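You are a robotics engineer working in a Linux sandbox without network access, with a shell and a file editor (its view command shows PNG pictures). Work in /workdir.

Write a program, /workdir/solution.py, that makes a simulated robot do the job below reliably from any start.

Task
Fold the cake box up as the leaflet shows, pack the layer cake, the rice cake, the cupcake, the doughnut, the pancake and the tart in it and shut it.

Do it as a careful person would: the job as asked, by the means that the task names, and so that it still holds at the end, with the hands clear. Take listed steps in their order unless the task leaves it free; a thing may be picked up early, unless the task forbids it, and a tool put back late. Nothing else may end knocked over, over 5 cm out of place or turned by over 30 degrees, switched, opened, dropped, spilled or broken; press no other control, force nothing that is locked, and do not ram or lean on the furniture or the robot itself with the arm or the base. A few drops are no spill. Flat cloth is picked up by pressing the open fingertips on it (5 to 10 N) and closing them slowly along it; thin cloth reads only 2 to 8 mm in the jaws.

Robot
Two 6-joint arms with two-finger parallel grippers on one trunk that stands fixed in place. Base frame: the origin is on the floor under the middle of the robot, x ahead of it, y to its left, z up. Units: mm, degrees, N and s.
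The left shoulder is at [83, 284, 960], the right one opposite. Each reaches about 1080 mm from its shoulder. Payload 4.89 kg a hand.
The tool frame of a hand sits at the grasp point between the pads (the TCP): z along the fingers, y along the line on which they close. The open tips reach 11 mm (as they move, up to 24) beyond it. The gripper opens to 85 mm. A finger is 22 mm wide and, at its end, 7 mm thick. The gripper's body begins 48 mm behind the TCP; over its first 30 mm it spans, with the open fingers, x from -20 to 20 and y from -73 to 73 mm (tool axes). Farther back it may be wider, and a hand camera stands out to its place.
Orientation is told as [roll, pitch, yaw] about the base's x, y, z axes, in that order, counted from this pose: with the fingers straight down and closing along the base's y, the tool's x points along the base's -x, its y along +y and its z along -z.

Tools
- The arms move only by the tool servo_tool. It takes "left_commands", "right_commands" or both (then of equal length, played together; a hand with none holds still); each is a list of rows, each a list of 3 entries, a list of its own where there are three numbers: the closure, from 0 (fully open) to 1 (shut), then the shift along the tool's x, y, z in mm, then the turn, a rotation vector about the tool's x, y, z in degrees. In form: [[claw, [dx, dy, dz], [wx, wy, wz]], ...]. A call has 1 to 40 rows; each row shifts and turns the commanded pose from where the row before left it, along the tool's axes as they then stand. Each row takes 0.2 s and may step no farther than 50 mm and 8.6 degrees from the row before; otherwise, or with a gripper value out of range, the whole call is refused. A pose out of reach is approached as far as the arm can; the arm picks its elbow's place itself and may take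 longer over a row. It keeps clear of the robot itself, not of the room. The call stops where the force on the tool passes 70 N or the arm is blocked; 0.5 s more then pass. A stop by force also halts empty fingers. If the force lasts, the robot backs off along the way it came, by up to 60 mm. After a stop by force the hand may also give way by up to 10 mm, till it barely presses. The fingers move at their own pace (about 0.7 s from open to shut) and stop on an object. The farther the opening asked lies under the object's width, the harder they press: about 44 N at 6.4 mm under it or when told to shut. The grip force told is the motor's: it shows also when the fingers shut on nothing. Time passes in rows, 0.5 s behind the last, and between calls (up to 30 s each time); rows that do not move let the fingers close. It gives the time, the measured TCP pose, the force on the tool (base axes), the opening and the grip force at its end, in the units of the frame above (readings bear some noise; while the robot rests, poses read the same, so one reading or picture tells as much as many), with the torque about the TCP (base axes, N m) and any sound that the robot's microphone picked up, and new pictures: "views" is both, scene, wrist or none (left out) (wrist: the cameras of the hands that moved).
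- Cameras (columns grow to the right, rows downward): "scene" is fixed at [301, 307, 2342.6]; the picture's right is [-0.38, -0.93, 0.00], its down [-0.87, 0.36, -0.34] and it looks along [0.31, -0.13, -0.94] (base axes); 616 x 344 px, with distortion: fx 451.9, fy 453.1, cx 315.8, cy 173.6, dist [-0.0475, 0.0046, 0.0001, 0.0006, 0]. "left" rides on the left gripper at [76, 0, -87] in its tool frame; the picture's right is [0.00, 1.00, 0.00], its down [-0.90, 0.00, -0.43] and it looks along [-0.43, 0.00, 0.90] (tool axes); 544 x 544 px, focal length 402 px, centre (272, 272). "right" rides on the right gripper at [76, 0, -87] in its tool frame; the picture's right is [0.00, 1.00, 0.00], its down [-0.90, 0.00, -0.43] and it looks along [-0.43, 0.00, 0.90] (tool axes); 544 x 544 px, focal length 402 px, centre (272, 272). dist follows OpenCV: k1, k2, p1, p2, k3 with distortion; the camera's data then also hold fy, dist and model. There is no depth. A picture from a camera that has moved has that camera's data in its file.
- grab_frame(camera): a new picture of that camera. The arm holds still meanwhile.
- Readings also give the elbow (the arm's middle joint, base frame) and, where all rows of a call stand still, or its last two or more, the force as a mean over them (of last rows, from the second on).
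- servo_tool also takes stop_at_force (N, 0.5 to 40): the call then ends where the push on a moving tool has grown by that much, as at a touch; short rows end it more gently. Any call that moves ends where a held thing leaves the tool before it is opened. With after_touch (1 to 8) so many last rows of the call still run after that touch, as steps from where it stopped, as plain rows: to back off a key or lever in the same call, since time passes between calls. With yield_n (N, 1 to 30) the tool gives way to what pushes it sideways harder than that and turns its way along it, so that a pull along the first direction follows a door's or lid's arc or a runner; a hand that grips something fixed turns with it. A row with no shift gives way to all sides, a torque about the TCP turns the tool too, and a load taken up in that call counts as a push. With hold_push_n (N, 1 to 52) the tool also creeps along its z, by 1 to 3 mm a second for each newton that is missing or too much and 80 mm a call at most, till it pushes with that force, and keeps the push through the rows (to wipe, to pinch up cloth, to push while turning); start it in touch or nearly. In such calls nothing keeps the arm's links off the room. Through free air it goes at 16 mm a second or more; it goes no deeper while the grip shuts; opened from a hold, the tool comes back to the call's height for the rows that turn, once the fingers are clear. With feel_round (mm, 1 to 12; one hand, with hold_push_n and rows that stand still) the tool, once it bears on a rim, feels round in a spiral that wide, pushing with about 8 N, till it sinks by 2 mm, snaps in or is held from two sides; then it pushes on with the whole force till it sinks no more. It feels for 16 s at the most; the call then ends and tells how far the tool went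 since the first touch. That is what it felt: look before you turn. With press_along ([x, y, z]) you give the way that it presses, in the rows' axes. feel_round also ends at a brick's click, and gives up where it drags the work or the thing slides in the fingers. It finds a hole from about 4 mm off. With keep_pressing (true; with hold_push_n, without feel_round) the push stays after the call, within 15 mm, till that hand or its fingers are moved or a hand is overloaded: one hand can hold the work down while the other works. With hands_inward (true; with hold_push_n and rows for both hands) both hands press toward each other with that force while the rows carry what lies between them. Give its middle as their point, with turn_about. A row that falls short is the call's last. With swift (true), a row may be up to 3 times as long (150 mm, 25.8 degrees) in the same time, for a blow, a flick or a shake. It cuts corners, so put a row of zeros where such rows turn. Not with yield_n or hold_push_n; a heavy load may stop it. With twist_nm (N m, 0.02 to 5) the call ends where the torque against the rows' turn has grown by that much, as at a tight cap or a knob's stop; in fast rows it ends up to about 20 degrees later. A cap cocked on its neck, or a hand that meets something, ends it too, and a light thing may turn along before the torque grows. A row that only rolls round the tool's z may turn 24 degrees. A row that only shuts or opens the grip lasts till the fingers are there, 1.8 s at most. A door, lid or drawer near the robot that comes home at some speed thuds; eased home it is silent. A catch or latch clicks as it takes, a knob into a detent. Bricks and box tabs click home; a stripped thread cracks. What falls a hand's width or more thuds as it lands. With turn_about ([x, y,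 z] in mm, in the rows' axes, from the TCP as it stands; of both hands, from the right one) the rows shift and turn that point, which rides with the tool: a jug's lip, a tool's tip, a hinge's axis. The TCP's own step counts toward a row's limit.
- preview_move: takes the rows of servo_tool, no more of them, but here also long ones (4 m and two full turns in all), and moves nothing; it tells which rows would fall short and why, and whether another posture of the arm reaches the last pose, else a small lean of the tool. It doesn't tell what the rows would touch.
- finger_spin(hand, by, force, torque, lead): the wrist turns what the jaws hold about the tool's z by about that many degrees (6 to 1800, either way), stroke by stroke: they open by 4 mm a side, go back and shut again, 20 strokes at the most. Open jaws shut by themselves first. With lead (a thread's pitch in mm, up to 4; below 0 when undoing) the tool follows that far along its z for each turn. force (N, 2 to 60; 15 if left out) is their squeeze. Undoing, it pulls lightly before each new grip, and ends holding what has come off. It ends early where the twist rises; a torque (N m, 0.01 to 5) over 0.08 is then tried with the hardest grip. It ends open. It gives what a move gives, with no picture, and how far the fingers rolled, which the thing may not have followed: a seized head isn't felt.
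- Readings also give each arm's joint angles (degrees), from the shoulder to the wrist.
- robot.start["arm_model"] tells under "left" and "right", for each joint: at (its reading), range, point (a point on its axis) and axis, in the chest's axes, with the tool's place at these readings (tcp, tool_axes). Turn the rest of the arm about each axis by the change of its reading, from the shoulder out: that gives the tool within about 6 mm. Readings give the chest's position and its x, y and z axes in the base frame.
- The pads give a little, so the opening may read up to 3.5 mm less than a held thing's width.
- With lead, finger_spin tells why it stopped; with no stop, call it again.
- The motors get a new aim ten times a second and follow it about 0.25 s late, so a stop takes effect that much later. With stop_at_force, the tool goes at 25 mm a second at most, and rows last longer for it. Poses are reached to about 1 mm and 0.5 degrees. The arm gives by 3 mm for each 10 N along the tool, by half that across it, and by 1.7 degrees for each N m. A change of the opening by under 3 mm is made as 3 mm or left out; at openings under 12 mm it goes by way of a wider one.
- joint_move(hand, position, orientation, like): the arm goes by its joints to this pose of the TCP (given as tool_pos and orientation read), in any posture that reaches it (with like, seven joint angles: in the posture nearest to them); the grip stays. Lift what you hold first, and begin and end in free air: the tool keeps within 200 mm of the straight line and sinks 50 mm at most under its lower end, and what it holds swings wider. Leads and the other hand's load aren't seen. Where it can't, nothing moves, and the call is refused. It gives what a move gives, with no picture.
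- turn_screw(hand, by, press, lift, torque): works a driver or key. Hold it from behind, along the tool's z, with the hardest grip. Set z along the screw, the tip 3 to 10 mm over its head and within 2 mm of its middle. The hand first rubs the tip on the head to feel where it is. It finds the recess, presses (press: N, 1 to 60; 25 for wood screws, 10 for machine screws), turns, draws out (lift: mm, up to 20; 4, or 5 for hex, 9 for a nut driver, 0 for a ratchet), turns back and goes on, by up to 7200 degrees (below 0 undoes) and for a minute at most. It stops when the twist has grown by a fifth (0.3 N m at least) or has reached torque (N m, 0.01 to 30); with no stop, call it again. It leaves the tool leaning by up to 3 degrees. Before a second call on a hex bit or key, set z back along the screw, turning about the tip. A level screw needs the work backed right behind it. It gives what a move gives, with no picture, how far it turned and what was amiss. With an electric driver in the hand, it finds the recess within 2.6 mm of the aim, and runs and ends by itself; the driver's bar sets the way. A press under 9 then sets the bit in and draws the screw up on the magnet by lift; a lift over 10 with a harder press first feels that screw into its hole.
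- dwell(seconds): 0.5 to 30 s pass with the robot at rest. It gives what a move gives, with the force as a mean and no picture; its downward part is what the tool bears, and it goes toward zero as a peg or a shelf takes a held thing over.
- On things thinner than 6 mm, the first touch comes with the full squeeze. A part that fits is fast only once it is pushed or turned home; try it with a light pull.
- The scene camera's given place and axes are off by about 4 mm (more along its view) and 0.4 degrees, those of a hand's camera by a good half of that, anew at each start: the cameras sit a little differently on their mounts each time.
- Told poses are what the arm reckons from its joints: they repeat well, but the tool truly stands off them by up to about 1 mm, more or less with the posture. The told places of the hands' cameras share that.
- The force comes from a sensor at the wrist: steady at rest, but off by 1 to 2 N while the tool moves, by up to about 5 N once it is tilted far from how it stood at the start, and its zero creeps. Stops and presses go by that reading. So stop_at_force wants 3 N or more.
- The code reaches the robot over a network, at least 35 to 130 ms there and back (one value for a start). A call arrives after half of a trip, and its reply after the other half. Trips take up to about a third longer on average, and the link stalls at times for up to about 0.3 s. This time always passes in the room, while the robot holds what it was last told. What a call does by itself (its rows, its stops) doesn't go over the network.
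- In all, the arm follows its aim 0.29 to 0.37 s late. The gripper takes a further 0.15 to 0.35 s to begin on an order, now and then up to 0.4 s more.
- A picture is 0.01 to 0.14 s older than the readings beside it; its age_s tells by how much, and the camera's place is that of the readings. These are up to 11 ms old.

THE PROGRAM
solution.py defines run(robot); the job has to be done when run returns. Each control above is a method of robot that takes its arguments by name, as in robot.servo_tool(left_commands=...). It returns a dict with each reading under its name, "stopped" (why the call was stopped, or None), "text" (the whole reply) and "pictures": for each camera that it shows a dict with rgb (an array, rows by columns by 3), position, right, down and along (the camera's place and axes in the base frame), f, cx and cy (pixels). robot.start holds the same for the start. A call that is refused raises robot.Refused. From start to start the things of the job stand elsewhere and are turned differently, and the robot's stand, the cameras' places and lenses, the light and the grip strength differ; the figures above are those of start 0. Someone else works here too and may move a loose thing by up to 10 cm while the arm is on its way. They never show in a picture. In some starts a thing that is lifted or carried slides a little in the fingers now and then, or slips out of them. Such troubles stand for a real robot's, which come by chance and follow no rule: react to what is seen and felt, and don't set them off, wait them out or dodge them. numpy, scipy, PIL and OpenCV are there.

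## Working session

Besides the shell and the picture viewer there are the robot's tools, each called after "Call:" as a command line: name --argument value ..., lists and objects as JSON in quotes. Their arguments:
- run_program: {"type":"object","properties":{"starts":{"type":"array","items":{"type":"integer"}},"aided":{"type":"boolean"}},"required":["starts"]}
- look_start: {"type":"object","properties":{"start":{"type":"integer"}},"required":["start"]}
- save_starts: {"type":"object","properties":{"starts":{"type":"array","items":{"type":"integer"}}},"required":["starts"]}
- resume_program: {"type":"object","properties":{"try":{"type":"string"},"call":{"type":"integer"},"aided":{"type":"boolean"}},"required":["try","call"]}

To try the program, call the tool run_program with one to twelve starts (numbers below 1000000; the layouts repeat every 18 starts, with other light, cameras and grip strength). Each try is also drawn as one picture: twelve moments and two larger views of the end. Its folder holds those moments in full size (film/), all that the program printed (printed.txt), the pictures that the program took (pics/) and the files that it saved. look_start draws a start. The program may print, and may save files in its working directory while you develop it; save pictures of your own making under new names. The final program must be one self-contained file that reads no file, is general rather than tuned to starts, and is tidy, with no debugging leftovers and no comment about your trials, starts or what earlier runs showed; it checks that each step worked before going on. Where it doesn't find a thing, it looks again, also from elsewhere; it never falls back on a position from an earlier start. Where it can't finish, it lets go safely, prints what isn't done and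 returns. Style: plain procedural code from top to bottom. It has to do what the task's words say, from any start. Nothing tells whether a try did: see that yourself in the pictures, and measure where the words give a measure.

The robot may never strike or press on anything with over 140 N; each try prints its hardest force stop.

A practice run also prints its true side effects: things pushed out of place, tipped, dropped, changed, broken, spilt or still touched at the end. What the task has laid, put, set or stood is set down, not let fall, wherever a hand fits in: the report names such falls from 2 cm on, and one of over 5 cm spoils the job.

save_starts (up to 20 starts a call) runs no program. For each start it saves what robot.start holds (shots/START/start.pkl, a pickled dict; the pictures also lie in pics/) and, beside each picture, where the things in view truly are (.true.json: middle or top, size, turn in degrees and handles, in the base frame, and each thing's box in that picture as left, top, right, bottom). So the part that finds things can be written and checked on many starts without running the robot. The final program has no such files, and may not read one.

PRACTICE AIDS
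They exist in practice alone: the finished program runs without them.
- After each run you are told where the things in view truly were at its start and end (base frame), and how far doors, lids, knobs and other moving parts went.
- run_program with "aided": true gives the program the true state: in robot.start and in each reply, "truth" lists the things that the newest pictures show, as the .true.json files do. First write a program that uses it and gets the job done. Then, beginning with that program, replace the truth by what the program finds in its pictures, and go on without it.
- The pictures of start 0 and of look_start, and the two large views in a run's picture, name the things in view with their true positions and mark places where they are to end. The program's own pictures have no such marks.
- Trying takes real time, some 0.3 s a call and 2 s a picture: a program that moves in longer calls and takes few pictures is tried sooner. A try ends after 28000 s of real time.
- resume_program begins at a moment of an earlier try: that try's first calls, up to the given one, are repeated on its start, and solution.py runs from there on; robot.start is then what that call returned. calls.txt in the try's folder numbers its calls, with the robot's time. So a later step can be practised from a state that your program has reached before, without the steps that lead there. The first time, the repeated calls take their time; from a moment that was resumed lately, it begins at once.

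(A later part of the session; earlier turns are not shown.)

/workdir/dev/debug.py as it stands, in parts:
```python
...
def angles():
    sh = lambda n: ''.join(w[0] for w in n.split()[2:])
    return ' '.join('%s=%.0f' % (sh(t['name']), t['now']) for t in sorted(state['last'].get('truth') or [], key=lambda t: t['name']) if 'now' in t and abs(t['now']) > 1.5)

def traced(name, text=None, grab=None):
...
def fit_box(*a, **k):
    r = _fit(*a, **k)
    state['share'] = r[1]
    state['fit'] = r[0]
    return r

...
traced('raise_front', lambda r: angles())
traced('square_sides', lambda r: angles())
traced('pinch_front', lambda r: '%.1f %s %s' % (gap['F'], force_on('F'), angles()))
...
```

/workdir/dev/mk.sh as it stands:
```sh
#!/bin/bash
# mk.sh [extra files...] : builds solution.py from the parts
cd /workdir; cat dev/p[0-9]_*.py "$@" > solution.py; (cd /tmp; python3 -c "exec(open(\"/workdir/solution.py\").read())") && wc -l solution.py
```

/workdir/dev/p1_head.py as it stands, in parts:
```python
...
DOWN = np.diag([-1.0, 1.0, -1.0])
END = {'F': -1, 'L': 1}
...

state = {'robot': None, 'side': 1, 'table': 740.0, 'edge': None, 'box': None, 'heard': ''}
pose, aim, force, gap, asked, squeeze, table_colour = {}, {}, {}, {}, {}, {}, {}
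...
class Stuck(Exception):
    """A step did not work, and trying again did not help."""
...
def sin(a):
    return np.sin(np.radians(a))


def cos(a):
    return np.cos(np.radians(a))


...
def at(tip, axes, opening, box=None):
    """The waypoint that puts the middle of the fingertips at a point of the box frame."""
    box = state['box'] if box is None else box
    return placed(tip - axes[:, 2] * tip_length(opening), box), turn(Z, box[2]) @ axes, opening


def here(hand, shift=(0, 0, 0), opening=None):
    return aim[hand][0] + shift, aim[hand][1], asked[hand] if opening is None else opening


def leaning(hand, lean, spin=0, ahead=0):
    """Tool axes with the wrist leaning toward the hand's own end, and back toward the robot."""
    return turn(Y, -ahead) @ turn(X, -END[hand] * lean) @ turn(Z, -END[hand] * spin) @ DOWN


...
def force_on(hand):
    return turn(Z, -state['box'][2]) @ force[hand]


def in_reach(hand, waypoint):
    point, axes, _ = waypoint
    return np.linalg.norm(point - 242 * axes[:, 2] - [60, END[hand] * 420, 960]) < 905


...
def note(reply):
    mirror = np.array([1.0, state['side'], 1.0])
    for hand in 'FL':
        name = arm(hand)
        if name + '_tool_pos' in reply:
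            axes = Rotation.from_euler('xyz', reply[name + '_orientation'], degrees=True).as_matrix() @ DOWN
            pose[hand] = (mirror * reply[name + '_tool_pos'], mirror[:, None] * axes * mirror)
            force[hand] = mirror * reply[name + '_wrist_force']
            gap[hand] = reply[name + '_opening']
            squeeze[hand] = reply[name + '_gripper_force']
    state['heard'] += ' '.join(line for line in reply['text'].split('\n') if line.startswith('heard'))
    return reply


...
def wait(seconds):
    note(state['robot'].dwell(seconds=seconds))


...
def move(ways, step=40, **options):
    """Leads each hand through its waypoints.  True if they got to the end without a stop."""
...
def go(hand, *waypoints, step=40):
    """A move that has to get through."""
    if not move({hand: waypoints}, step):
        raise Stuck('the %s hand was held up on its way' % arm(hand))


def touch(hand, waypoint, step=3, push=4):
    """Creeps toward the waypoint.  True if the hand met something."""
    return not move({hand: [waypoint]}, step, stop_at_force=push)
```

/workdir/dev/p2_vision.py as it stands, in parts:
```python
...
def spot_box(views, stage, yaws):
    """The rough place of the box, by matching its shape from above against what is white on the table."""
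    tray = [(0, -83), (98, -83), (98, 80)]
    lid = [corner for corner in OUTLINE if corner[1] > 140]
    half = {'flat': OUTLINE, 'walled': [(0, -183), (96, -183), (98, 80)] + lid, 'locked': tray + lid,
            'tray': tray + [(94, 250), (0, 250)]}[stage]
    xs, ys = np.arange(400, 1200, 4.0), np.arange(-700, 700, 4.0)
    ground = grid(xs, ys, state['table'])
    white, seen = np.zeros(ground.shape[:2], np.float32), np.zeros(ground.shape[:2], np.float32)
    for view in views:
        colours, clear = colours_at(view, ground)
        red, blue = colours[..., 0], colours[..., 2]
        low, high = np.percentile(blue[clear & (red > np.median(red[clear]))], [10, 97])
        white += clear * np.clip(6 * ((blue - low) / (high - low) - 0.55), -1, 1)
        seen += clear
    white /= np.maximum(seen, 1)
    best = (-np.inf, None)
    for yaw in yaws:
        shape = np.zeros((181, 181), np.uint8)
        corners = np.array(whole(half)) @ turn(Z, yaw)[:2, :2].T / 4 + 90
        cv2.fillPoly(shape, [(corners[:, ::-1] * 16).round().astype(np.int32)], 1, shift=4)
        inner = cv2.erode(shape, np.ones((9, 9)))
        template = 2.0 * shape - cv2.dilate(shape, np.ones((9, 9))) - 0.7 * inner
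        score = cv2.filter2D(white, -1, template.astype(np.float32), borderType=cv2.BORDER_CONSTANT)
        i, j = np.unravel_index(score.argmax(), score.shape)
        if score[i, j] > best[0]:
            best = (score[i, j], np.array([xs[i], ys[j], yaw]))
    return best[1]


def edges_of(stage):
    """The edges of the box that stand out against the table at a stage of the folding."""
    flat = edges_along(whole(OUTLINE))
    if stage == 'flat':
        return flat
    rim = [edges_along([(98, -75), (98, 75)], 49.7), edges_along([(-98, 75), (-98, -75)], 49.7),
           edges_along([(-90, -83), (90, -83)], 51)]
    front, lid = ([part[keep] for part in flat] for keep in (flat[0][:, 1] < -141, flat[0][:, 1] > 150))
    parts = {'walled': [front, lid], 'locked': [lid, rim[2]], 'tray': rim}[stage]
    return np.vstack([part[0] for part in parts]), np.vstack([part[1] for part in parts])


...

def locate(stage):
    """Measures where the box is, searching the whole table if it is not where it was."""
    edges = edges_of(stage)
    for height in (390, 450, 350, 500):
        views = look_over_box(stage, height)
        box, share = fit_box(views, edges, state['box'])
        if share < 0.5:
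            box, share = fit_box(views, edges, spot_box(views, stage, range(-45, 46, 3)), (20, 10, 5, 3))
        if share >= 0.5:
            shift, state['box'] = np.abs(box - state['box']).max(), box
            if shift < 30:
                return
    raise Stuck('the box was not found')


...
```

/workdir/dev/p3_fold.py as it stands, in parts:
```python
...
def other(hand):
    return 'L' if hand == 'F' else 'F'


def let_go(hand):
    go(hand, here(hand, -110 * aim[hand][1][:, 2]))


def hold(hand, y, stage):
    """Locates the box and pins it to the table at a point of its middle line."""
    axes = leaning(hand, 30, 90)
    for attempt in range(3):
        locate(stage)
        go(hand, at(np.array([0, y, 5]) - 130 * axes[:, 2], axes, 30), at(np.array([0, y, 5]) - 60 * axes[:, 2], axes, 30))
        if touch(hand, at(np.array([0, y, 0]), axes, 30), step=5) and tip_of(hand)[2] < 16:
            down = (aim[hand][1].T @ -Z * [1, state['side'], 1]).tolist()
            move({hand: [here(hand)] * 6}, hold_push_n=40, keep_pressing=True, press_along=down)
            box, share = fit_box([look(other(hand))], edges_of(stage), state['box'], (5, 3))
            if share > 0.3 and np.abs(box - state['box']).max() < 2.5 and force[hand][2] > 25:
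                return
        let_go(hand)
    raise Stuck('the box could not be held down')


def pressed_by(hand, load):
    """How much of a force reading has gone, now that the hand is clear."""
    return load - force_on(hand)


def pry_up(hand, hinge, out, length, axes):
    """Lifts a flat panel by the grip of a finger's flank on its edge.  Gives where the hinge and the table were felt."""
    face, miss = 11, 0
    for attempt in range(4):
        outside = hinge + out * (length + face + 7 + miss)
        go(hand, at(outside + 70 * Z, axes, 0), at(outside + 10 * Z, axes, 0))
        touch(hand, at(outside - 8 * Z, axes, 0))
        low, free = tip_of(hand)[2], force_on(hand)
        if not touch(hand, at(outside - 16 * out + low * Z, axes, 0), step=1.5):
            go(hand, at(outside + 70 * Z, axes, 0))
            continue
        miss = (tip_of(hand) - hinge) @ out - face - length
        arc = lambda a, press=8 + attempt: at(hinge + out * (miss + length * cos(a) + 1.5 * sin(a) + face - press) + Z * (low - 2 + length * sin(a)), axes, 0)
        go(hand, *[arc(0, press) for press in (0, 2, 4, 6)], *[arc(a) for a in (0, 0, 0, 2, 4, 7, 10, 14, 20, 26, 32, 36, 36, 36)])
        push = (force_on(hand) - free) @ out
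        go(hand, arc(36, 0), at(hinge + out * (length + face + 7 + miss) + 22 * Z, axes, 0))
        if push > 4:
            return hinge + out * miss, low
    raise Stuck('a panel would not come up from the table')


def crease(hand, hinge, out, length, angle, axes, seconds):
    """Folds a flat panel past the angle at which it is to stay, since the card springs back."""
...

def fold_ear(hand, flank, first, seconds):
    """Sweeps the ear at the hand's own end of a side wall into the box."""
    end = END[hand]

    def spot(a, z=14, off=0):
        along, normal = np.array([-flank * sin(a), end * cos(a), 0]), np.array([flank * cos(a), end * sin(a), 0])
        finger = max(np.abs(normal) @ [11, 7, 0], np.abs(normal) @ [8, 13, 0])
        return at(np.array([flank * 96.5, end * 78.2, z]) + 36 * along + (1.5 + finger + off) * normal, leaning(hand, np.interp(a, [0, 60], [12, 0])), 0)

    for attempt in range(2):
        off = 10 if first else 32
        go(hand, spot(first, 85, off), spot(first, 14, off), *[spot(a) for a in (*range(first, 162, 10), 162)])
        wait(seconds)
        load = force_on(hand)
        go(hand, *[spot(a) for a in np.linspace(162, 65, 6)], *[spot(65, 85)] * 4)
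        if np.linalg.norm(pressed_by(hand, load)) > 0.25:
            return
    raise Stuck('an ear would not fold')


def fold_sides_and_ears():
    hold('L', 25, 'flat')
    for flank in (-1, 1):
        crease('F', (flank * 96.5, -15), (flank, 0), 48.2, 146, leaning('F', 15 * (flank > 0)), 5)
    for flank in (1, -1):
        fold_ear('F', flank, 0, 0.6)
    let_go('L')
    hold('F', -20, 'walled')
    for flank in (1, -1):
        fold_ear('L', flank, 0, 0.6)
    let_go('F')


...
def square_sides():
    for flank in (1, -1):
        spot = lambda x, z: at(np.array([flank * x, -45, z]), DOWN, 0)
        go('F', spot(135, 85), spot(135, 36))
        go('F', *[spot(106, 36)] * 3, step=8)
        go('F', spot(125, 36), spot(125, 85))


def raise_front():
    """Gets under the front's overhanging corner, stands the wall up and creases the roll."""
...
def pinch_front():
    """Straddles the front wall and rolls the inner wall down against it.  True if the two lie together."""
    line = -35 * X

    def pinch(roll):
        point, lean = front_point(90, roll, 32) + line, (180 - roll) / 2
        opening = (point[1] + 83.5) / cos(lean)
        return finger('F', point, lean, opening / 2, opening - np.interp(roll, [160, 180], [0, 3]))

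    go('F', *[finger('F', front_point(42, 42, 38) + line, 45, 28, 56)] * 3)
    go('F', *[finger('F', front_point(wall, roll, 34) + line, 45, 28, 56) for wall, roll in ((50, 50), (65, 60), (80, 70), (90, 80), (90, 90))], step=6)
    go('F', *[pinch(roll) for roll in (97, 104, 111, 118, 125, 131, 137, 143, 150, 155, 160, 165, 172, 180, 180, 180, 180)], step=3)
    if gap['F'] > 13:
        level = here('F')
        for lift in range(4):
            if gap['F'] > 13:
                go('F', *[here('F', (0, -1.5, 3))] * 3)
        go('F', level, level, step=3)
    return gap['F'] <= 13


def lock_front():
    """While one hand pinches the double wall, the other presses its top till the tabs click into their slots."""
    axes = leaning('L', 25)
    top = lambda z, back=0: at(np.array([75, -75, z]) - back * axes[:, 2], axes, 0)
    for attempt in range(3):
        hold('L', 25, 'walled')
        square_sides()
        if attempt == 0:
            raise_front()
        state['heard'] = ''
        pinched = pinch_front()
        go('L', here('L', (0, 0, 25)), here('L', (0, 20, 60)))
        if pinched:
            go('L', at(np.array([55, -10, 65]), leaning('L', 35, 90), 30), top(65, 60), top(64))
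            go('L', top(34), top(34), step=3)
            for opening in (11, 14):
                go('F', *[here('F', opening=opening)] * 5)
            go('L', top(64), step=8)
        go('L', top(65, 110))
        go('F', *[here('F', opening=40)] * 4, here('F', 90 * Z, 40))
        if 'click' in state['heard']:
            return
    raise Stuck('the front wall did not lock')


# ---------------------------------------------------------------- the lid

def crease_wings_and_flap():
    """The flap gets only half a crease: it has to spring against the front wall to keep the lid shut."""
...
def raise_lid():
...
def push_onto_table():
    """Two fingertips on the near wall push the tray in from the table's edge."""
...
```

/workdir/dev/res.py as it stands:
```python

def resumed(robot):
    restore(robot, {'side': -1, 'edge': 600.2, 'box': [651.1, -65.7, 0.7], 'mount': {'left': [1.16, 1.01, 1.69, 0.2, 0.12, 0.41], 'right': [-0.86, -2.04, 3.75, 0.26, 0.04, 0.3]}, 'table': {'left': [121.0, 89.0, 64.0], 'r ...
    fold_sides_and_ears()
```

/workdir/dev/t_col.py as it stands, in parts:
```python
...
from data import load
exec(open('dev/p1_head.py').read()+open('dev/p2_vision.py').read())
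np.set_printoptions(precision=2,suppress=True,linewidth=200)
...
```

```bash
cd /workdir; cut -c1-190 runs/043_start1/log.txt | sed 's/  */ /g; s/\[ /[/g' | head -42
```

```text
33 48.1 locate/look_over_ [650. -65. 0.] F[-15.3 -89.6 292.2][-0.5 -0.1 -0.1] g84/0.1 L[-15.7 209.7 291.3][0.2 0.3 -0.5] g85/0.0 
36 51.9 fold_sides/hold [650. -65. 0.] F[-14.7 -89.6 292.1][-0.4 -0.5 0. ] g84/0.1 L[-1. 54. 56.6][-0.1 0.8 -0.4] g30/0.1 
37 55.3 hold/touch [650. -66. 0.] F[-14.6 -89.7 292.1][-0. -0.4 -0.3] g84/0.0 L[-0.4 27.9 8.4][0.5 -0.2 1.4] g30/0.2 
38 57.2 fold_sides/hold [650. -66. 0.] F[-15.7 -89.6 292.6][-0.3 -0.2 -0.1] g84/0.1 L[0.3 27.8 7.6][-5.9 1.8 39.4] g32/7.8 
40 60.8 crease/pry_up [651. -66. 0.] F[-162.2 -14.6 10.4][-0.5 0.3 0.2] g0/20.6 L[0.4 27.8 7.6][-6.1 1.6 39.8] g32/7.1 
41 62.7 pry_up/touch [651. -66. 0.] F[-162.1 -14.2 -7.8][-0.8 -0.2 -0.3] g0/20.6 L[0.5 27.8 7.6][-5.6 1.2 39.6] g32/7.5 
42 64.9 pry_up/touch [651. -66. 0.] F[-155. -13.9 -7.5][-1.1 0. 0.1] g0/17.2 L[0.7 27.7 7.7][-5.2 1.3 39.1] g32/7.0 
43 69.2 crease/pry_up [655. -66. 1.] F[-143.6 -16.6 17.7][-13.3 -3.5 2.9] g0/16.8 L[3.1 27.7 7.6][-0.3 1.8 37.8] g31/5.7 rs=33
44 70.3 crease/pry_up [655. -66. 1.] F[-161.7 -15.1 21.7][-0.2 0.1 0.1] g0/21.3 L[3. 27.7 7.7][-1. 2.1 38.1] g32/5.8 rs=12
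45 76.5 fold_sides/crease [655. -66. 1.] F[-75.3 -15.2 26. ][-8.6 -1.4 7.6] g0/17.1 L[3.2 27.7 7.6][-1.6 2.1 40.5] g32/6.4 rbe=-10 rfe=-10 rs=140
46 82.1 crease/wait [655. -66. 1.] F[-74.6 -15.1 25. ][-6.4 -0.9 5.9] g0/16.9 L[3.4 27.5 7.6][-0.7 2. 40. ] g32/7.5 rbe=-16 rfe=-16 rs=142
47 84.8 fold_sides/crease [655. -66. 1.] F[-126.4 -15.7 69.5][0.3 -0.1 -0.4] g0/20.8 L[3.3 27.5 7.5][-1.2 2.2 40.4] g32/6.9 rbe=-4 rfe=-4 rs=83
48 87.5 crease/pry_up [655. -66. 1.] F[162.8 -15.6 9.6][-0.3 -1. -0.5] g0/20.4 L[3.4 27.5 7.5][-1.8 2. 40.8] g32/7.1 rbe=-4 rs=83
49 89.2 pry_up/touch [655. -66. 1.] F[163. -14.9 1.1][0.4 -1. 0.8] g0/20.8 L[3.4 27.4 7.5][-1.4 2. 40.3] g32/7.3 rbe=-4 rs=83
50 90.7 pry_up/touch [655. -66. 1.] F[160.2 -15.3 1.3][1.7 -0.3 1.1] g0/16.9 L[3.4 27.4 7.5][-1.3 2.2 40.4] g32/7.4 rbe=-4 rs=83
51 95.1 crease/pry_up [653. -66. 0.] F[148.7 -16.6 30.2][11.3 -3.4 3. ] g0/16.8 L[1.9 27.9 7.5][-4.4 2. 42. ] g32/6.8 ls=37 rbe=-4 rs=83
52 96.2 crease/pry_up [653. -66. 0.] F[166.7 -15. 21.3][-1. -0.5 -0.1] g0/20.7 L[1.9 27.9 7.5][-4.2 2.3 41.7] g32/6.8 ls=14 rbe=-4 rs=83
53 102.3 fold_sides/crease [653. -66. 0.] F[81.8 -14.9 28.8][6.2 -1. 5.9] g0/21.0 L[2. 27.8 7.5][-3.8 2.1 41.4] g32/6.4 lbe=-7 lfe=-7 ls=139 rbe=-4 rs=83
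54 107.9 crease/wait [653. -66. 0.] F[80.8 -15. 27.9][4.6 -1.7 5.7] g0/21.0 L[1.7 27.8 7.5][-3.2 0.8 39.3] g32/6.7 lbe=-13 lfe=-13 ls=140 rbe=-4 rs=83
55 110.7 fold_sides/crease [653. -66. 0.] F[131.5 -14.9 69.6][-0.7 -0.9 -0.4] g0/20.6 L[1.9 27.8 7.5][-3. 0.5 39.2] g32/6.9 ls=82 rbe=-4 rs=83
56 116.0 fold_sides/fold_ear [653. -66. 0.] F[71.4 -47.8 14. ][-1.1 0. 0.1] g0/21.0 L[1.9 27.8 7.5][-2.9 0.7 39.3] g32/6.6 lfe=155 ls=79 rbe=-4 rs=83
57 117.2 fold_ear/wait [653. -66. 0.] F[71.7 -48.2 13.8][-0.8 0. 0.3] g0/20.7 L[1.9 27.8 7.5][-2.9 0.7 39.3] g32/6.6 lfe=155 ls=79 rbe=-4 rs=83
58 120.1 fold_sides/fold_ear [653. -66. 0.] F[70.5 -108. 85.2][0.1 -0. -0.4] g0/20.7 L[2. 27.8 7.5][-2.8 0.9 39.1] g32/6.3 lfe=84 ls=79 rbe=-4 rs=83
59 127.0 fold_sides/fold_ear [649. -42. -12.] F[-73.3 -53.1 14.6][-8.3 -16.1 5.6] g0/21.0 L[5.8 29.2 0.2][8.3 2.2 32.4] g42/11.7 lfe=84 ls=79 rfe=94 rs=94
60 128.2 fold_ear/wait [647. -34. -12.] F[-71.2 -48.2 13.6][0.3 -0.7 0.4] g0/20.7 L[-0.1 27.4 -23.1][1. -0.4 7.4] g84/0.0 lfe=84 ls=79 rfe=94 rs=94
61 131.1 fold_sides/fold_ear [647. -34. -12.] F[-71.3 -108.1 84.6][-0.3 -0.2 -0.4] g0/20.7 L[-0.4 28.2 -23.7][0.9 1.6 7.9] g88/0.6 lfe=84 ls=79 rfe=94 rs=94
62 132.2 fold_sides/let_go [647. -34. -12.] F[-71.1 -108.2 84.4][-0.2 0.4 -0.6] g0/21.1 L[-0.6 67. 39.3][0.9 1.4 0.7] g33/0.1 ls=79 rbe=-4 rfe=94 rs=94
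63 133.3 fold_sides/let_go [647. -34. -12.] F[-71.1 -108.2 84.5][-0.1 0.1 -0.6] g0/21.0 L[2.7 83. 88.4][1.1 0.3 -0.9] g30/0.1 rbe=-4 rfe=94 rs=94
64 136.6 locate/look_over_ [647. -34. -12.] F[-15.2 -90.1 291.4][-0.2 0.4 -0.4] g85/0.1 L[-16.2 210.6 292.6][0. 1. 0.2] g85/0.1 lfe=84 rbe=-4 rfe=94
67 138.8 locate/look_over_ [647. -34. -12.] F[-28.6 -89.7 351.6][-0.3 0. -0.6] g85/0.0 L[-29.7 210.3 351.7][0.1 -0.7 1.2] g85/0.1 lfe=84 rbe=-4 rfe=94 rs=94
70 142.6 fold_sides/hold [647. -34. -12.] F[-0.2 -49.2 57.1][-2.1 -2.9 -0.1] g30/0.1 L[-30.3 209.9 351.9][-0. 1. 1.3] g85/0.1 lfe=84 ls=79 rfe=94 rs=94
71 145.9 hold/touch [647. -33. -13.] F[0.4 -24.3 8.5][-1.4 -1.4 1.1] g30/0.5 L[-30.2 210.2 351.7][0.7 0.1 0.4] g85/0.1 lfe=84 ls=79 rfe=94 rs=94
72 148.4 fold_sides/hold [647. -33. -13.] F[1.1 -24.4 7.5][-6.5 -4.6 39.8] g32/6.8 L[-31.3 210.1 352.2][0.6 0.1 0.3] g85/0.0 lfe=84 ls=79 rfe=94 rs=94
74 156.0 fold_sides/fold_ear [647. -33. -13.] F[1.1 -24.4 7.5][-6.2 -4.3 39.9] g32/6.1 L[71.7 48.6 14.4][-1.1 0.6 0.2] g0/13.7 lbe=158 lfe=84 ls=77 rfe=94 rs=94
75 157.2 fold_ear/wait [647. -33. -13.] F[1.1 -24.4 7.5][-6.2 -4.5 39.9] g32/6.3 L[71.7 48.7 14.4][-1. 0.7 0.1] g0/14.0 lbe=158 lfe=84 ls=77 rfe=94 rs=94
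76 160.1 fold_sides/fold_ear [647. -33. -13.] F[1.1 -24.4 7.5][-6. -4.5 40. ] g32/6.5 L[70.6 108.4 84.5][-0.6 1.2 0.4] g0/14.5 lbe=88 lfe=84 ls=77 rfe=94 rs=94
77 166.0 fold_sides/fold_ear [650. -35. -14.] F[2.4 -24.8 7.6][-3.6 -5.7 39.5] g32/6.6 L[-71.8 48.8 13.5][0.7 2.1 -0.1] g0/13.7 lfe=84 ls=77 rbe=164 rfe=55 rs=79
78 167.2 fold_ear/wait [650. -34. -14.] F[2.4 -24.8 7.6][-3.5 -5.7 39.5] g32/6.3 L[-71.7 48.8 13.5][0.5 1.8 0.2] g0/14.2 lfe=84 ls=77 rbe=163 rfe=55 rs=79
79 170.2 fold_sides/fold_ear [650. -34. -14.] F[2.4 -24.7 7.6][-3.4 -5.6 39.4] g32/5.9 L[-71.3 108.9 84.1][0.3 1. 0.3] g0/14.2 lfe=84 ls=77 rbe=89 rfe=55 rs=79
80 171.2 fold_sides/let_go [650. -35. -14.] F[-0.5 -66.1 62.4][-1.8 -1.9 -0.2] g29/0.1 L[-70.3 109.6 84.2][-0.9 0.5 0.9] g0/14.3 lfe=84 rbe=89 rfe=55 rs=79
81 173.0 fold_sides/let_go [650. -35. -14.] F[3.1 -78.1 87.7][-1.4 -2. -0.7] g29/0.1 L[-70.4 109.6 84.2][0. 0.7 0.3] g0/14.3 lfe=84 rbe=89 rfe=55 rs=79
```

```bash
cd /workdir
python3 - <<'E'
s=open('dev/p1_head.py').read()
s=s.replace("'box': None, 'heard': ''}","'box': None, 'pinned': None, 'heard': ''}")
s=s.replace('''    state['heard'] +=''','''    if state['pinned']:
        hand, offset = state['pinned']
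        state['box'] = np.append(pose[hand][0][:2] + offset, state['box'][2])
    state['heard'] +=''')
open('dev/p1_head.py','w').write(s)
s=open('dev/p3_fold.py').read()
s=s.replace('''def let_go(hand):
    go(''','''def let_go(hand):
    state['pinned'] = None
    go(''')
s=s.replace('''            if share > 0.3 and np.abs(box - state['box']).max() < 2.5 and force[hand][2] > 25:
                return
''','''            if share > 0.3 and np.abs(box - state['box']).max() < 4 and force[hand][2] > 25:
                state['pinned'] = (hand, (box[:2] + state['box'][:2]) / 2 - pose[hand][0][:2])
                return
''')
s=s.replace('''        go('L', here('L', (0, 0, 25)), here''','''        state['pinned'] = None
        go('L', here('L', (0, 0, 25)), here''')
a=s.index('def fold_ear'); b=s.index('def fold_sides_and_ears')
s=s[:a]+'''def fold_ear(hand, flank, first, seconds):
    """Sweeps the ear at the hand's own end of a side wall into the box, lifting it over the slots in the base."""
    end = END[hand]

    def spot(a, z=None, off=0):
        along, normal = np.array([-flank * sin(a), end * cos(a), 0]), np.array([flank * cos(a), end * sin(a), 0])
        flesh = max(np.abs(normal) @ [11, 7, 0], np.abs(normal) @ [8, 13, 0])
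        radius, height = np.interp(a, [45, 110], [44, 35]), np.interp(a, [45, 110], [8, 22])
        point = np.array([flank * 96.5, end * 78.2, z or height]) + radius * along + (1.5 + flesh + off) * normal
        return at(point, leaning(hand, np.interp(a, [0, 60], [12, 0])), 0)

    for attempt in range(3):
        off = 10 if first or attempt else 32
        go(hand, spot(first, 85, off), spot(first, 14, off), *[spot(a) for a in range(first, 71, 10)])
        if move({hand: [spot(a) for a in (*range(80, 162, 10), 162)]}, stop_at_force=6):
            wait(seconds)
            load = force_on(hand)
            go(hand, *[spot(a, 22) for a in np.linspace(162, 65, 6)], *[spot(65, 85)] * 4)
            if np.linalg.norm(pressed_by(hand, load)) > 0.25:
                return
        else:
            wall = lambda x, z: at(np.array([flank * x, end * 45, z]), DOWN, 0)
            go(hand, spot(60, 22), spot(60, 85), wall(75, 85), wall(75, 36), wall(92, 36), wall(92, 36), wall(75, 36), wall(75, 85), step=20)
        first = 20
    raise Stuck('an ear would not fold')


'''+s[b:]
open('dev/p3_fold.py','w').write(s)
s=open('dev/res.py').read()
s+="    lock_front()\n    crease_wings_and_flap()\n    raise_lid()\n    push_onto_table()\n"
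open('dev/res.py','w').write(s)
E
dev/mk.sh dev/debug.py dev/res.py
```

```text
852 solution.py
```

Call:
resume_program --try "042_start1" --call 31 --aided true

```text
start 1: the program ran to its end; ended at 324 s after 118 calls; force stops 0; side effects: none; picture: runs/044_start1/film.png
truly, at the start (base frame, mm): cake box middle [784.0, 136.0, 741.0], turned 169.0 degrees; layer cake middle [862.0, 413.0, 765.0], turned 65.0 degrees; cake box inside top [783.0, 134.0, 743.0], turned 169.0 degrees; rice cake middle [798.0, -318.0, 765.0], turned -73.0 degrees; cupcake middle [792.0, 461.0, 767.0], turned 53.0 degrees; doughnut middle [882.0, -307.0, 760.0], turned -85.0 degrees; pancake middle [722.0, 510.0, 761.0], turned 68.0 degrees; tart middle [967.0, -296.0, 761.0], turned -70.0 degrees; cake box right front ear middle [685.0, 264.0, 741.0], turned to -0.0 degrees (shut 90.0, open 0.0); cake box right side middle [665.0, 158.0, 741.0], turned to 0.0 degrees (shut 90.0, open 0.0); cake box inner wall middle [813.0, 293.0, 741.0], turned to 0.0 degrees (shut 90.0, open 0.0); cake box wall top middle [808.0, 267.0, 741.0], turned to -0.0 degrees (shut 90.0, open 0.0); cake box front wall middle [803.0, 240.0, 741.0], turned to -0.0 degrees (shut 90.0, open 0.0); leaf board middle [792.0, 461.0, 745.0], turned 58.0 degrees; cake box right back ear middle [646.0, 55.0, 741.0], turned to 0.0 degrees (shut 90.0, open 0.0); cake box lid flap middle [729.0, -161.0, 741.0], turned to 0.0 degrees (shut 90.0, open 0.0)
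truly, at the end (base frame, mm): cake box middle [658.0, 69.0, 741.0], turned 180.0 degrees; layer cake middle [862.0, 413.0, 765.0], turned 65.0 degrees; cake box inside top [658.0, 67.0, 743.0], turned 180.0 degrees; rice cake middle [798.0, -318.0, 765.0], turned -73.0 degrees; cupcake middle [792.0, 461.0, 767.0], turned 53.0 degrees; doughnut middle [882.0, -307.0, 760.0], turned -85.0 degrees; pancake middle [722.0, 510.0, 761.0], turned 68.0 degrees; tart middle [967.0, -296.0, 761.0], turned -70.0 degrees; cake box left back ear middle [731.0, -12.0, 769.0], turned to 84.5 degrees (shut 90.0, open 0.0); cake box back wall middle [658.0, -37.0, 742.0], turned to 0.0 degrees (shut 90.0, open 0.0); cake box right back ear middle [585.0, -13.0, 768.0], turned to 83.1 degrees (shut 90.0, open 0.0); cake box lid middle [658.0, -138.0, 742.0], turned to -0.0 degrees (shut 90.0, open 0.0); cake box left side middle [758.0, 69.0, 765.0], turned to 82.4 degrees (shut 90.0, open 0.0); cake box right side middle [559.0, 69.0, 766.0], turned to 83.9 degrees (shut 90.0, open 0.0); cake box left lid wing middle [768.0, -141.0, 742.0], turned to 0.0 degrees (shut 90.0, open 0.0); cake box inner wall middle [658.0, 158.0, 794.0], turned to 70.3 degrees (shut 90.0, open 0.0)
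truly, parts that move: cake box right front ear turns from 90 (shut) to 0 (open) degrees: -0 at the start, -20.4 to 153.3 on the way, 83.2 at the end; cake box right side turns from 90 (shut) to 0 (open) degrees: 0 at the start, -0.6 to 143.5 on the way, 83.9 at the end; cake box inner wall turns from 90 (shut) to 0 (open) degrees: 0 at the start, 0 to 121.1 on the way, 70.3 at the end; cake box wall top turns from 90 (shut) to 0 (open) degrees: -0 at the start, -0 to 70.2 on the way, 39 at the end; cake box front wall turns from 90 (shut) to 0 (open) degrees: -0 at the start, -0 to 91.3 on the way, 51.3 at the end; cake box right back ear turns from 90 (shut) to 0 (open) degrees: 0 at the start, -20.4 to 153.4 on the way, 83.1 at the end; cake box lid flap turns from 90 (shut) to 0 (open) degrees: 0 at the start, 0 to 0 on the way, 0 at the end; cake box lid turns from 90 (shut) to 0 (open) degrees: -0 at the start, -0.1 to -0 on the way, -0 at the end
locate #35 flat [650.8 -65.7   0.6] err[ 0.8 -0.7  0.6] 0.95 
hold #39 L shift[ 0.3 -1.1 -0.1] 0.90
pry_up #44 miss[-0.5  0.   0. ] low-8.3
pressed_b #47 [-7.5 -0.2  5.2] rbe=-8 rfe=-8 rs=83
pry_up #57 miss[0.7 0.  0. ] low1.3
pressed_b #60 [7.3 0.1 3.7] ls=82 rbe=-8 rs=83
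pressed_b #64 [-0.6 -0.4 -0.5] lfe=85 ls=76 rbe=-8 rs=83
pressed_b #68 [ 0.9 -0.5  0.8] ls=76 rbe=-8 rfe=83 rs=78
locate #73 walled [652.  -64.3  -0.1] err[ 0.  -0.3 -0.1] 0.93 lfe=85 rbe=-8 rfe=83 rs=78
hold #77 F shift[1.  1.1 0.2] 0.99
pressed_b #81 [-0.9  0.1  0.7] lbe=85 lfe=85 ls=75 rfe=83 rs=78
pressed_b #85 [-0.6  0.1  1.5] lfe=85 ls=75 rbe=84 rfe=83 rs=78
locate #90 walled [652.9 -65.   -0.1] err[ 0.9  0.  -0.1] 0.93 lfe=85 rbe=83 rfe=83 rs=78
hold #94 L shift[ 1.1 -1.8 -0.1] 0.85
square_si #100 lbe=85 lfe=85 ls=82 rbe=83 rfe=83 rs=84
raise_fro #108 fw=51 iw=40 lbe=85 ls=82 rbe=83 rs=84 wt=27
pinch_fro #113 9.4 [0.9 3.7 1.2] fw=90 iw=120 lbe=85 rbe=83 rfe=90 rs=88 wt=59
locate #125 walled [656.3 -68.4   0.1] err[ 1.3 -0.4  0.1] 0.70 fw=52 iw=70 lfe=85 rbe=83 rfe=83 rs=84 wt=39
locate #134 walled [657.3 -69.    0.2] err[ 1.3 -0.   0.2] 0.70 fw=51 iw=70 lfe=85 rbe=83 rfe=83 rs=84 wt=39
locate #143 walled [658.2 -69.    0.2] err[1.2 0.  0.2] 0.70 fw=51 iw=70 lfe=85 rbe=83 rfe=83 rs=84 wt=39
STUCK the box could not be held down ['lock_front', 'hold'] iw=70 lbe=84 ls=82 rbe=83 rs=84 [-16.3 -89.5 291.9] [ 2.6 83.5 87.8]
```

```bash
cd /workdir; cut -c1-200 runs/044_start1/log.txt | sed 's/  */ /g; s/\[ /[/g' | awk '($1>=48 && $1<=57) || ($1>=101 && $1<=131)'
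```

```text
48 88.5 crease/pry_up [655. -66. 1.] F[163. -15.4 10.6][-1.1 -0.9 0.4] g0/13.7 L[0.6 28.1 7.5][-0.6 1.7 41.1] g32/8.8 rbe=-8 rs=83
49 90.3 pry_up/touch [655. -66. 1.] F[163. -15.5 1.3][0.2 -0.7 1. ] g0/14.0 L[0.6 28.1 7.5][0. 1.8 41. ] g32/8.8 rbe=-8 rs=83
50 92.4 pry_up/touch [655. -66. 1.] F[157.1 -15.8 1.2][1.7 -0.8 0.8] g0/17.1 L[0.6 28.1 7.5][-0.4 1.9 41.2] g32/9.1 rbe=-8 rs=83
51 96.7 crease/pry_up [653. -66. 0.] F[141.7 -15.4 27.6][-0.6 -0.9 -0.7] g0/13.7 L[0.5 28.1 7.6][-3.1 1.1 39.7] g32/7.0 ls=5 rbe=-8 rs=83
52 97.8 crease/pry_up [653. -66. 0.] F[164. -15.4 21.4][-0.7 -0.9 0. ] g0/14.2 L[0.4 28.1 7.6][-3.4 1.4 39.8] g32/6.6 ls=5 rbe=-8 rs=83
53 99.4 crease/pry_up [653. -66. 0.] F[164.4 -15.2 10.2][-0.8 -0.7 0.5] g0/13.8 L[0.5 28.1 7.5][-3.6 1. 40.1] g32/7.7 ls=5 rbe=-8 rs=83
54 101.0 pry_up/touch [653. -66. 0.] F[164.1 -14.9 1.3][-1.4 -2.1 1. ] g0/14.3 L[0.5 28.1 7.6][-3.1 1.3 39.7] g32/7.1 ls=5 rbe=-8 rs=83
55 103.1 pry_up/touch [653. -66. 0.] F[156.4 -14.8 1.4][-0.7 -0.9 -0.2] g0/14.3 L[0.5 28.1 7.5][-3.1 1. 39.8] g32/7.0 ls=5 rbe=-8 rs=83
56 108.3 crease/pry_up [651. -66. 0.] F[142.6 -16.5 30.2][8.8 -1.8 3.2] g0/16.2 L[0.2 28.1 7.6][-4.2 2.5 40.4] g31/5.9 ls=43 rbe=-8 rs=83
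57 109.5 crease/pry_up [651. -66. 0.] F[163.6 -15.4 22.4][-0.9 -1.2 -0.3] g0/13.7 L[0.2 28.1 7.6][-3.9 2.2 40.7] g31/5.7 ls=19 rbe=-8 rs=83
101 220.5 lock_front/raise_fron [654. -66. 0.] F[-92.1 -210.5 4.8][-2.1 -2.7 0.1] g0/21.3 L[-0.1 30.7 7.6][-4. 2.5 39.8] g32/6.5 lbe=85 lfe=85 ls=82 rbe=83 rs=84
102 222.8 raise_fron/touch [654. -66. 0.] F[-91.3 -211.4 -25.5][-2.8 -2.4 -0.2] g0/20.7 L[-0.1 30.7 7.6][-3.9 2.5 40.3] g32/6.7 lbe=85 lfe=85 ls=82 rbe=83 rs=84
103 224.9 lock_front/raise_fron [654. -66. 0.] F[-91.4 -182.3 -25.7][-2.9 -3.1 0.2] g0/20.5 L[-0.1 30.7 7.6][-3.6 2.1 39.7] g32/6.3 lbe=85 ls=82 rbe=83 rfe=83 rs=84
104 228.7 lock_front/raise_fron [654. -66. 0.] F[-91.4 -171.2 23.7][-2.8 -4.1 -1.8] g0/21.0 L[-0.1 30.7 7.7][-3.4 2. 39.7] g32/5.9 iw=7 lbe=85 ls=82 rbe=83 rfe=83 rs=84 wt=8
105 233.2 lock_front/raise_fron [654. -66. 0.] F[0.4 -83.7 85.2][-0.6 -2.9 0.6] g0/21.1 L[-0. 30.7 7.7][-2.9 1.5 39.8] g32/5.6 fw=88 iw=6 lbe=85 lfe=89 rbe=83 rfe=89 wt=7
106 239.1 lock_front/raise_fron [655. -66. -1.] F[1. -42.1 45.5][-1.9 -4. 21.9] g0/21.6 L[0. 30.7 7.7][-2.1 2. 39. ] g31/5.3 fw=91 iw=76 lbe=85 lfe=99 rbe=83 rfe=98 wt=31
107 242.7 raise_fron/wait [655. -66. -1.] F[-0.5 -40.8 36.2][0.7 0.4 2.8] g0/21.0 L[-0. 30.7 7.7][-2.4 1.9 39.4] g32/5.6 fw=91 iw=74 lbe=85 lfe=94 rbe=83 rfe=94 wt=47
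108 246.7 lock_front/raise_fron [655. -66. -1.] F[-0.2 -127.6 79.7][-0.3 0.7 -0.7] g0/20.7 L[0. 30.7 7.7][-2.6 2.3 39.5] g32/5.6 fw=51 iw=40 lbe=85 ls=82 rbe=83 rs=84 wt=27
109 249.0 lock_front/pinch_fron [655. -66. -1.] F[-35. -146.3 57.5][-1.5 -2.9 -0.3] g55/0.0 L[0. 30.7 7.7][-2.6 2.1 39.4] g32/5.9 fw=51 iw=40 lbe=85 rbe=83 rfe=83 rs=84 wt=27
110 253.5 lock_front/pinch_fron [655. -66. -1.] F[-34.8 -63.8 36.9][-1.7 -4.9 2.8] g56/1.3 L[-0. 30.7 7.6][-2.4 1.5 39.3] g32/5.8 fw=86 iw=54 lbe=85 rbe=83 rfe=89 rs=82 wt=38
111 257.7 lock_front/pinch_fron [655. -67. -1.] F[-34.7 -76.8 21.6][2.6 8.2 1.7] g15/18.6 L[0. 30.7 7.6][-2.1 0.7 39.4] g32/5.6 fw=90 iw=114 lbe=85 rbe=83 rfe=90 rs=87 wt=54
112 259.0 lock_front/pinch_fron [655. -67. -1.] F[-35.2 -78.8 21.3][4. 6.8 0. ] g9/13.4 L[0. 30.7 7.6][-2.7 0.7 39.6] g32/5.1 fw=91 iw=121 lbe=85 rbe=83 rfe=90 rs=88 wt=58
113 260.4 lock_front/pinch_fron [655. -67. -1.] F[-35.2 -78.8 21.3][0.9 3.7 1.2] g9/13.1 L[0. 30.7 7.6][-2.5 0.3 39.4] g32/5.1 fw=90 iw=120 lbe=85 rbe=83 rfe=90 rs=88 wt=59
114 261.9 lock_front [655. -68. 0.] F[-34.5 -79.9 21.1][0.1 0.6 0.2] g9/13.6 L[-2.4 47.5 40.4][0.9 1. -0.3] g29/0.0 fw=90 iw=120 lbe=85 rbe=83 rfe=90 rs=88 wt=60
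115 262.9 lock_front [655. -68. 0.] F[-34.5 -80. 21.1][0.2 0.3 -0.3] g9/13.0 L[0.9 49.8 52.8][0.7 0.6 0.4] g29/0.1 fw=90 iw=120 lbe=85 rbe=83 rfe=90 rs=88 wt=60
116 267.0 lock_front [655. -67. 0.] F[-34.5 -79.9 21. ][-0. 0.3 0.4] g9/12.2 L[74.8 -75.5 64. ][0.7 1.1 0. ] g0/20.8 fw=90 iw=120 lbe=85 lfe=90 ls=88 rfe=90 rs=88 wt=60
117 269.9 lock_front [655. -67. 0.] F[-34.3 -80.1 21. ][3.2 -0.8 -0.5] g9/13.0 L[75.5 -75.8 51.6][-6.9 6.3 31.3] g0/20.4 fw=90 iw=118 lbe=85 lfe=90 ls=88 rfe=90 rs=88 wt=62
118 272.3 lock_front [656. -68. 0.] F[-34.7 -79.7 21.5][0.5 0.6 -0.6] g11/1.7 L[75.9 -76.2 50.7][-4.6 4.2 29.6] g0/20.7 fw=90 iw=106 lbe=85 lfe=90 ls=88 rfe=90 rs=88 wt=70
119 274.0 lock_front [656. -68. 0.] F[-35.2 -79.6 21.2][0.6 0.2 -0.6] g14/0.0 L[76.1 -76.2 50.8][-4.3 3.8 29.6] g0/20.8 fw=90 iw=106 lbe=85 lfe=90 ls=88 rfe=90 rs=88 wt=70
120 275.5 lock_front [655. -69. 0.] F[-34.7 -79.6 21.1][0.2 1. 0.8] g15/2.0 L[75. -75.4 64.3][0.2 0.6 -0.1] g0/21.3 fw=89 iw=104 lbe=85 lfe=90 ls=88 rfe=90 rs=88 wt=65
121 276.9 lock_front [655. -69. 0.] F[-34.7 -79.7 21.1][0.5 0.2 0.5] g15/2.3 L[75. -28.5 164.7][-0. 0.5 0. ] g0/20.7 fw=89 iw=105 lfe=90 ls=88 rbe=83 rfe=90 rs=88 wt=64
122 279.6 lock_front [655. -68. 0.] F[-34.2 -79.4 112.2][0.2 0. -0.5] g40/0.0 L[74.9 -28.4 164.7][-0. 0.9 0.2] g0/20.9 fw=52 iw=70 lbe=84 lfe=85 ls=82 rfe=83 rs=84 wt=39
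123 281.9 locate/look_over_ [655. -68. 0.] F[-13.9 -90. 291.7][0.1 0.4 -0.3] g85/0.0 L[-15.6 210.5 291.3][0. 0. 0.7] g85/0.0 fw=52 iw=70 lfe=85 rbe=83 rfe=83 rs=84 wt=39
126 285.7 lock_front/hold [655. -68. 0.] F[-15.9 -88.1 291.8][0.4 0.5 -0.6] g85/0.0 L[-0.3 54.6 56.7][0.3 0.7 1. ] g30/0.0 iw=70 lbe=84 lfe=85 ls=82 rbe=83 rs=84
127 289.0 hold/touch [656. -69. 0.] F[-15.8 -88.2 291.7][0.7 0.4 -0.8] g85/0.1 L[-0.2 29.4 8.3][0.5 -0.7 1.2] g30/0.3 fw=52 iw=70 lbe=84 lfe=85 ls=82 rbe=83 rs=84
128 291.6 lock_front/hold [656. -69. 0.] F[-16.9 -87.9 292.1][0.3 0.3 -0.9] g85/0.0 L[0.4 29.6 7.4][-6.2 4.3 40.6] g32/6.5 fw=52 iw=70 lbe=84 lfe=85 ls=82 rbe=83 rs=84
130 292.8 hold/let_go [656. -69. 0.] F[-15.5 -88.2 291.4][0. 0.5 -0.6] g85/0.0 L[0.5 71.9 61.2][0.3 0.3 -0.2] g29/0.0 iw=70 lbe=84 ls=82 rbe=83 rs=84
131 293.9 hold/let_go [656. -69. 0.] F[-15.8 -88. 291.7][0.2 -0.1 -0.8] g85/0.0 L[2.6 83.5 87.8][-0.3 0.8 0.5] g30/0.1 lbe=84 ls=82 rbe=83 rs=84
```

```bash
cd /workdir
python3 - <<'E'
s=open('dev/p3_fold.py').read()
s=s.replace('''        locate(stage)
        go(hand, at(np.array([0, y, 5])''','''        seen = fit_box([locate(stage)[other(hand)]], edges_of(stage), state['box'], (3,))[1]
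        go(hand, at(np.array([0, y, 5])''')
s=s.replace('''            if share > 0.3 and np.abs(box - state['box']).max() < 4 and force[hand][2] > 25:
                state['pinned'] = (hand, (box[:2] + state['box'][:2]) / 2 - pose[hand][0][:2])
                return
''','''            stayed = share > 0.3 and np.abs(box - state['box']).max() < 4
            if force[hand][2] > 25 and (stayed or seen < 0.6):
                state['pinned'] = (hand, (box if stayed and share > 0.7 else state['box'])[:2] - pose[hand][0][:2])
                return
''')
s=s.replace("press=8 + attempt:","press=9 + attempt:").replace("for press in (0, 2, 4, 6)]","for press in (0, 2, 4, 6, 8)]")
s=s.replace('''        crease('F', (flank * 96.5, -15), (flank, 0), 48.2, 146, leaning('F', 15 * (flank > 0)), 5)''','''        lean = next((a for a in (0, 8, 15) if in_reach('F', at(np.array([flank * 165, -15, 0]), leaning('F', a), 0))), 20)
        crease('F', (flank * 96.5, -15), (flank, 0), 48.2, 152, leaning('F', lean), 10)''')
s=s.replace("off = 10 if first or attempt else 32","off = 10 if first else 42")
s=s.replace('''    if gap['F'] > 13:
        level = here('F')
        for lift in range(4):
            if gap['F'] > 13:
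                go('F', *[here('F', (0, -1.5, 3))] * 3)
        go('F', level, level, step=3)
    return gap['F'] <= 13
''','''    wait(0.8)
    for lift in range(4):
        if gap['F'] > 13:
            go('F', *[here('F', (0, -1.5, 3))] * 4)
    return gap['F'] <= 13
''')
a=s.index('def lock_front'); b=s.index('# ---------------------------------------------------------------- the lid')
s=s[:a]+'''def press_tabs_home():
    """While one hand guides the double wall low down, the other presses its top till the tabs click into their slots."""
    axes = leaning('L', 25)
    top = lambda z, back=0: at(np.array([75, -75, z]) - back * axes[:, 2], axes, 0)
    guide = lambda opening: at(np.array([-35, -78, 8]), DOWN, opening)
    go('F', *[here('F', opening=14)] * 3, guide(14), *[guide(9.5)] * 5, step=5)
    state['pinned'] = None
    go('L', here('L', (0, 0, 25)), here('L', (0, 20, 60)), at(np.array([55, -10, 65]), leaning('L', 35, 90), 30), top(65, 60), top(64))
    for opening in (9.5, 6.5, 10.5, 6.5):
        go('F', *[guide(opening)] * 6)
        go('L', *[top(32)] * 4, step=3)
        go('L', top(50), step=6)
        if 'click' in state['heard']:
            break
    go('F', *[guide(16)] * 4)
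    go('L', top(38), top(38), top(64), step=6)
    go('L', top(65, 110))


def lock_front():
    for attempt in range(3):
        hold('L', 25, 'lid' if attempt else 'walled')
        square_sides()
        if attempt == 0:
            raise_front()
        state['heard'] = ''
        if pinch_front():
            press_tabs_home()
        else:
            let_go('L')
        go('F', *[here('F', opening=40)] * 4, here('F', 100 * Z, 40))
        if 'click' in state['heard']:
            return
    raise Stuck('the front wall did not lock')


'''+s[b:]
open('dev/p3_fold.py','w').write(s)
s=open('dev/p2_vision.py').read()
s=s.replace("'locked': [lid, rim[2]],","'lid': [lid], 'locked': [lid, rim[2]],").replace("'locked': tray + lid,","'lid': tray + lid, 'locked': tray + lid,")
s=s.replace('''            if shift < 30:
                return
''','''            if shift < 30:
                return dict(zip('FL', views))
''')
open('dev/p2_vision.py','w').write(s)
s=open('dev/debug.py').read()
s=s.replace("traced('square_sides'","traced('press_tabs_home', lambda r: angles())\ntraced('square_sides'")
open('dev/debug.py','w').write(s)
E
cat > dev/lg.sh <<'E'
#!/bin/bash
# lg.sh run from to
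cut -c1-220 /workdir/runs/$1*/log.txt | sed 's/  */ /g; s/\[ /[/g; s/\. / /g; s/\.\]/]/g' | awk -v a=$2 -v b=$3 '$1>=a && $1<=b'
E
chmod +x dev/lg.sh; dev/mk.sh dev/debug.py dev/res.py
```

```text
863 solution.py
```

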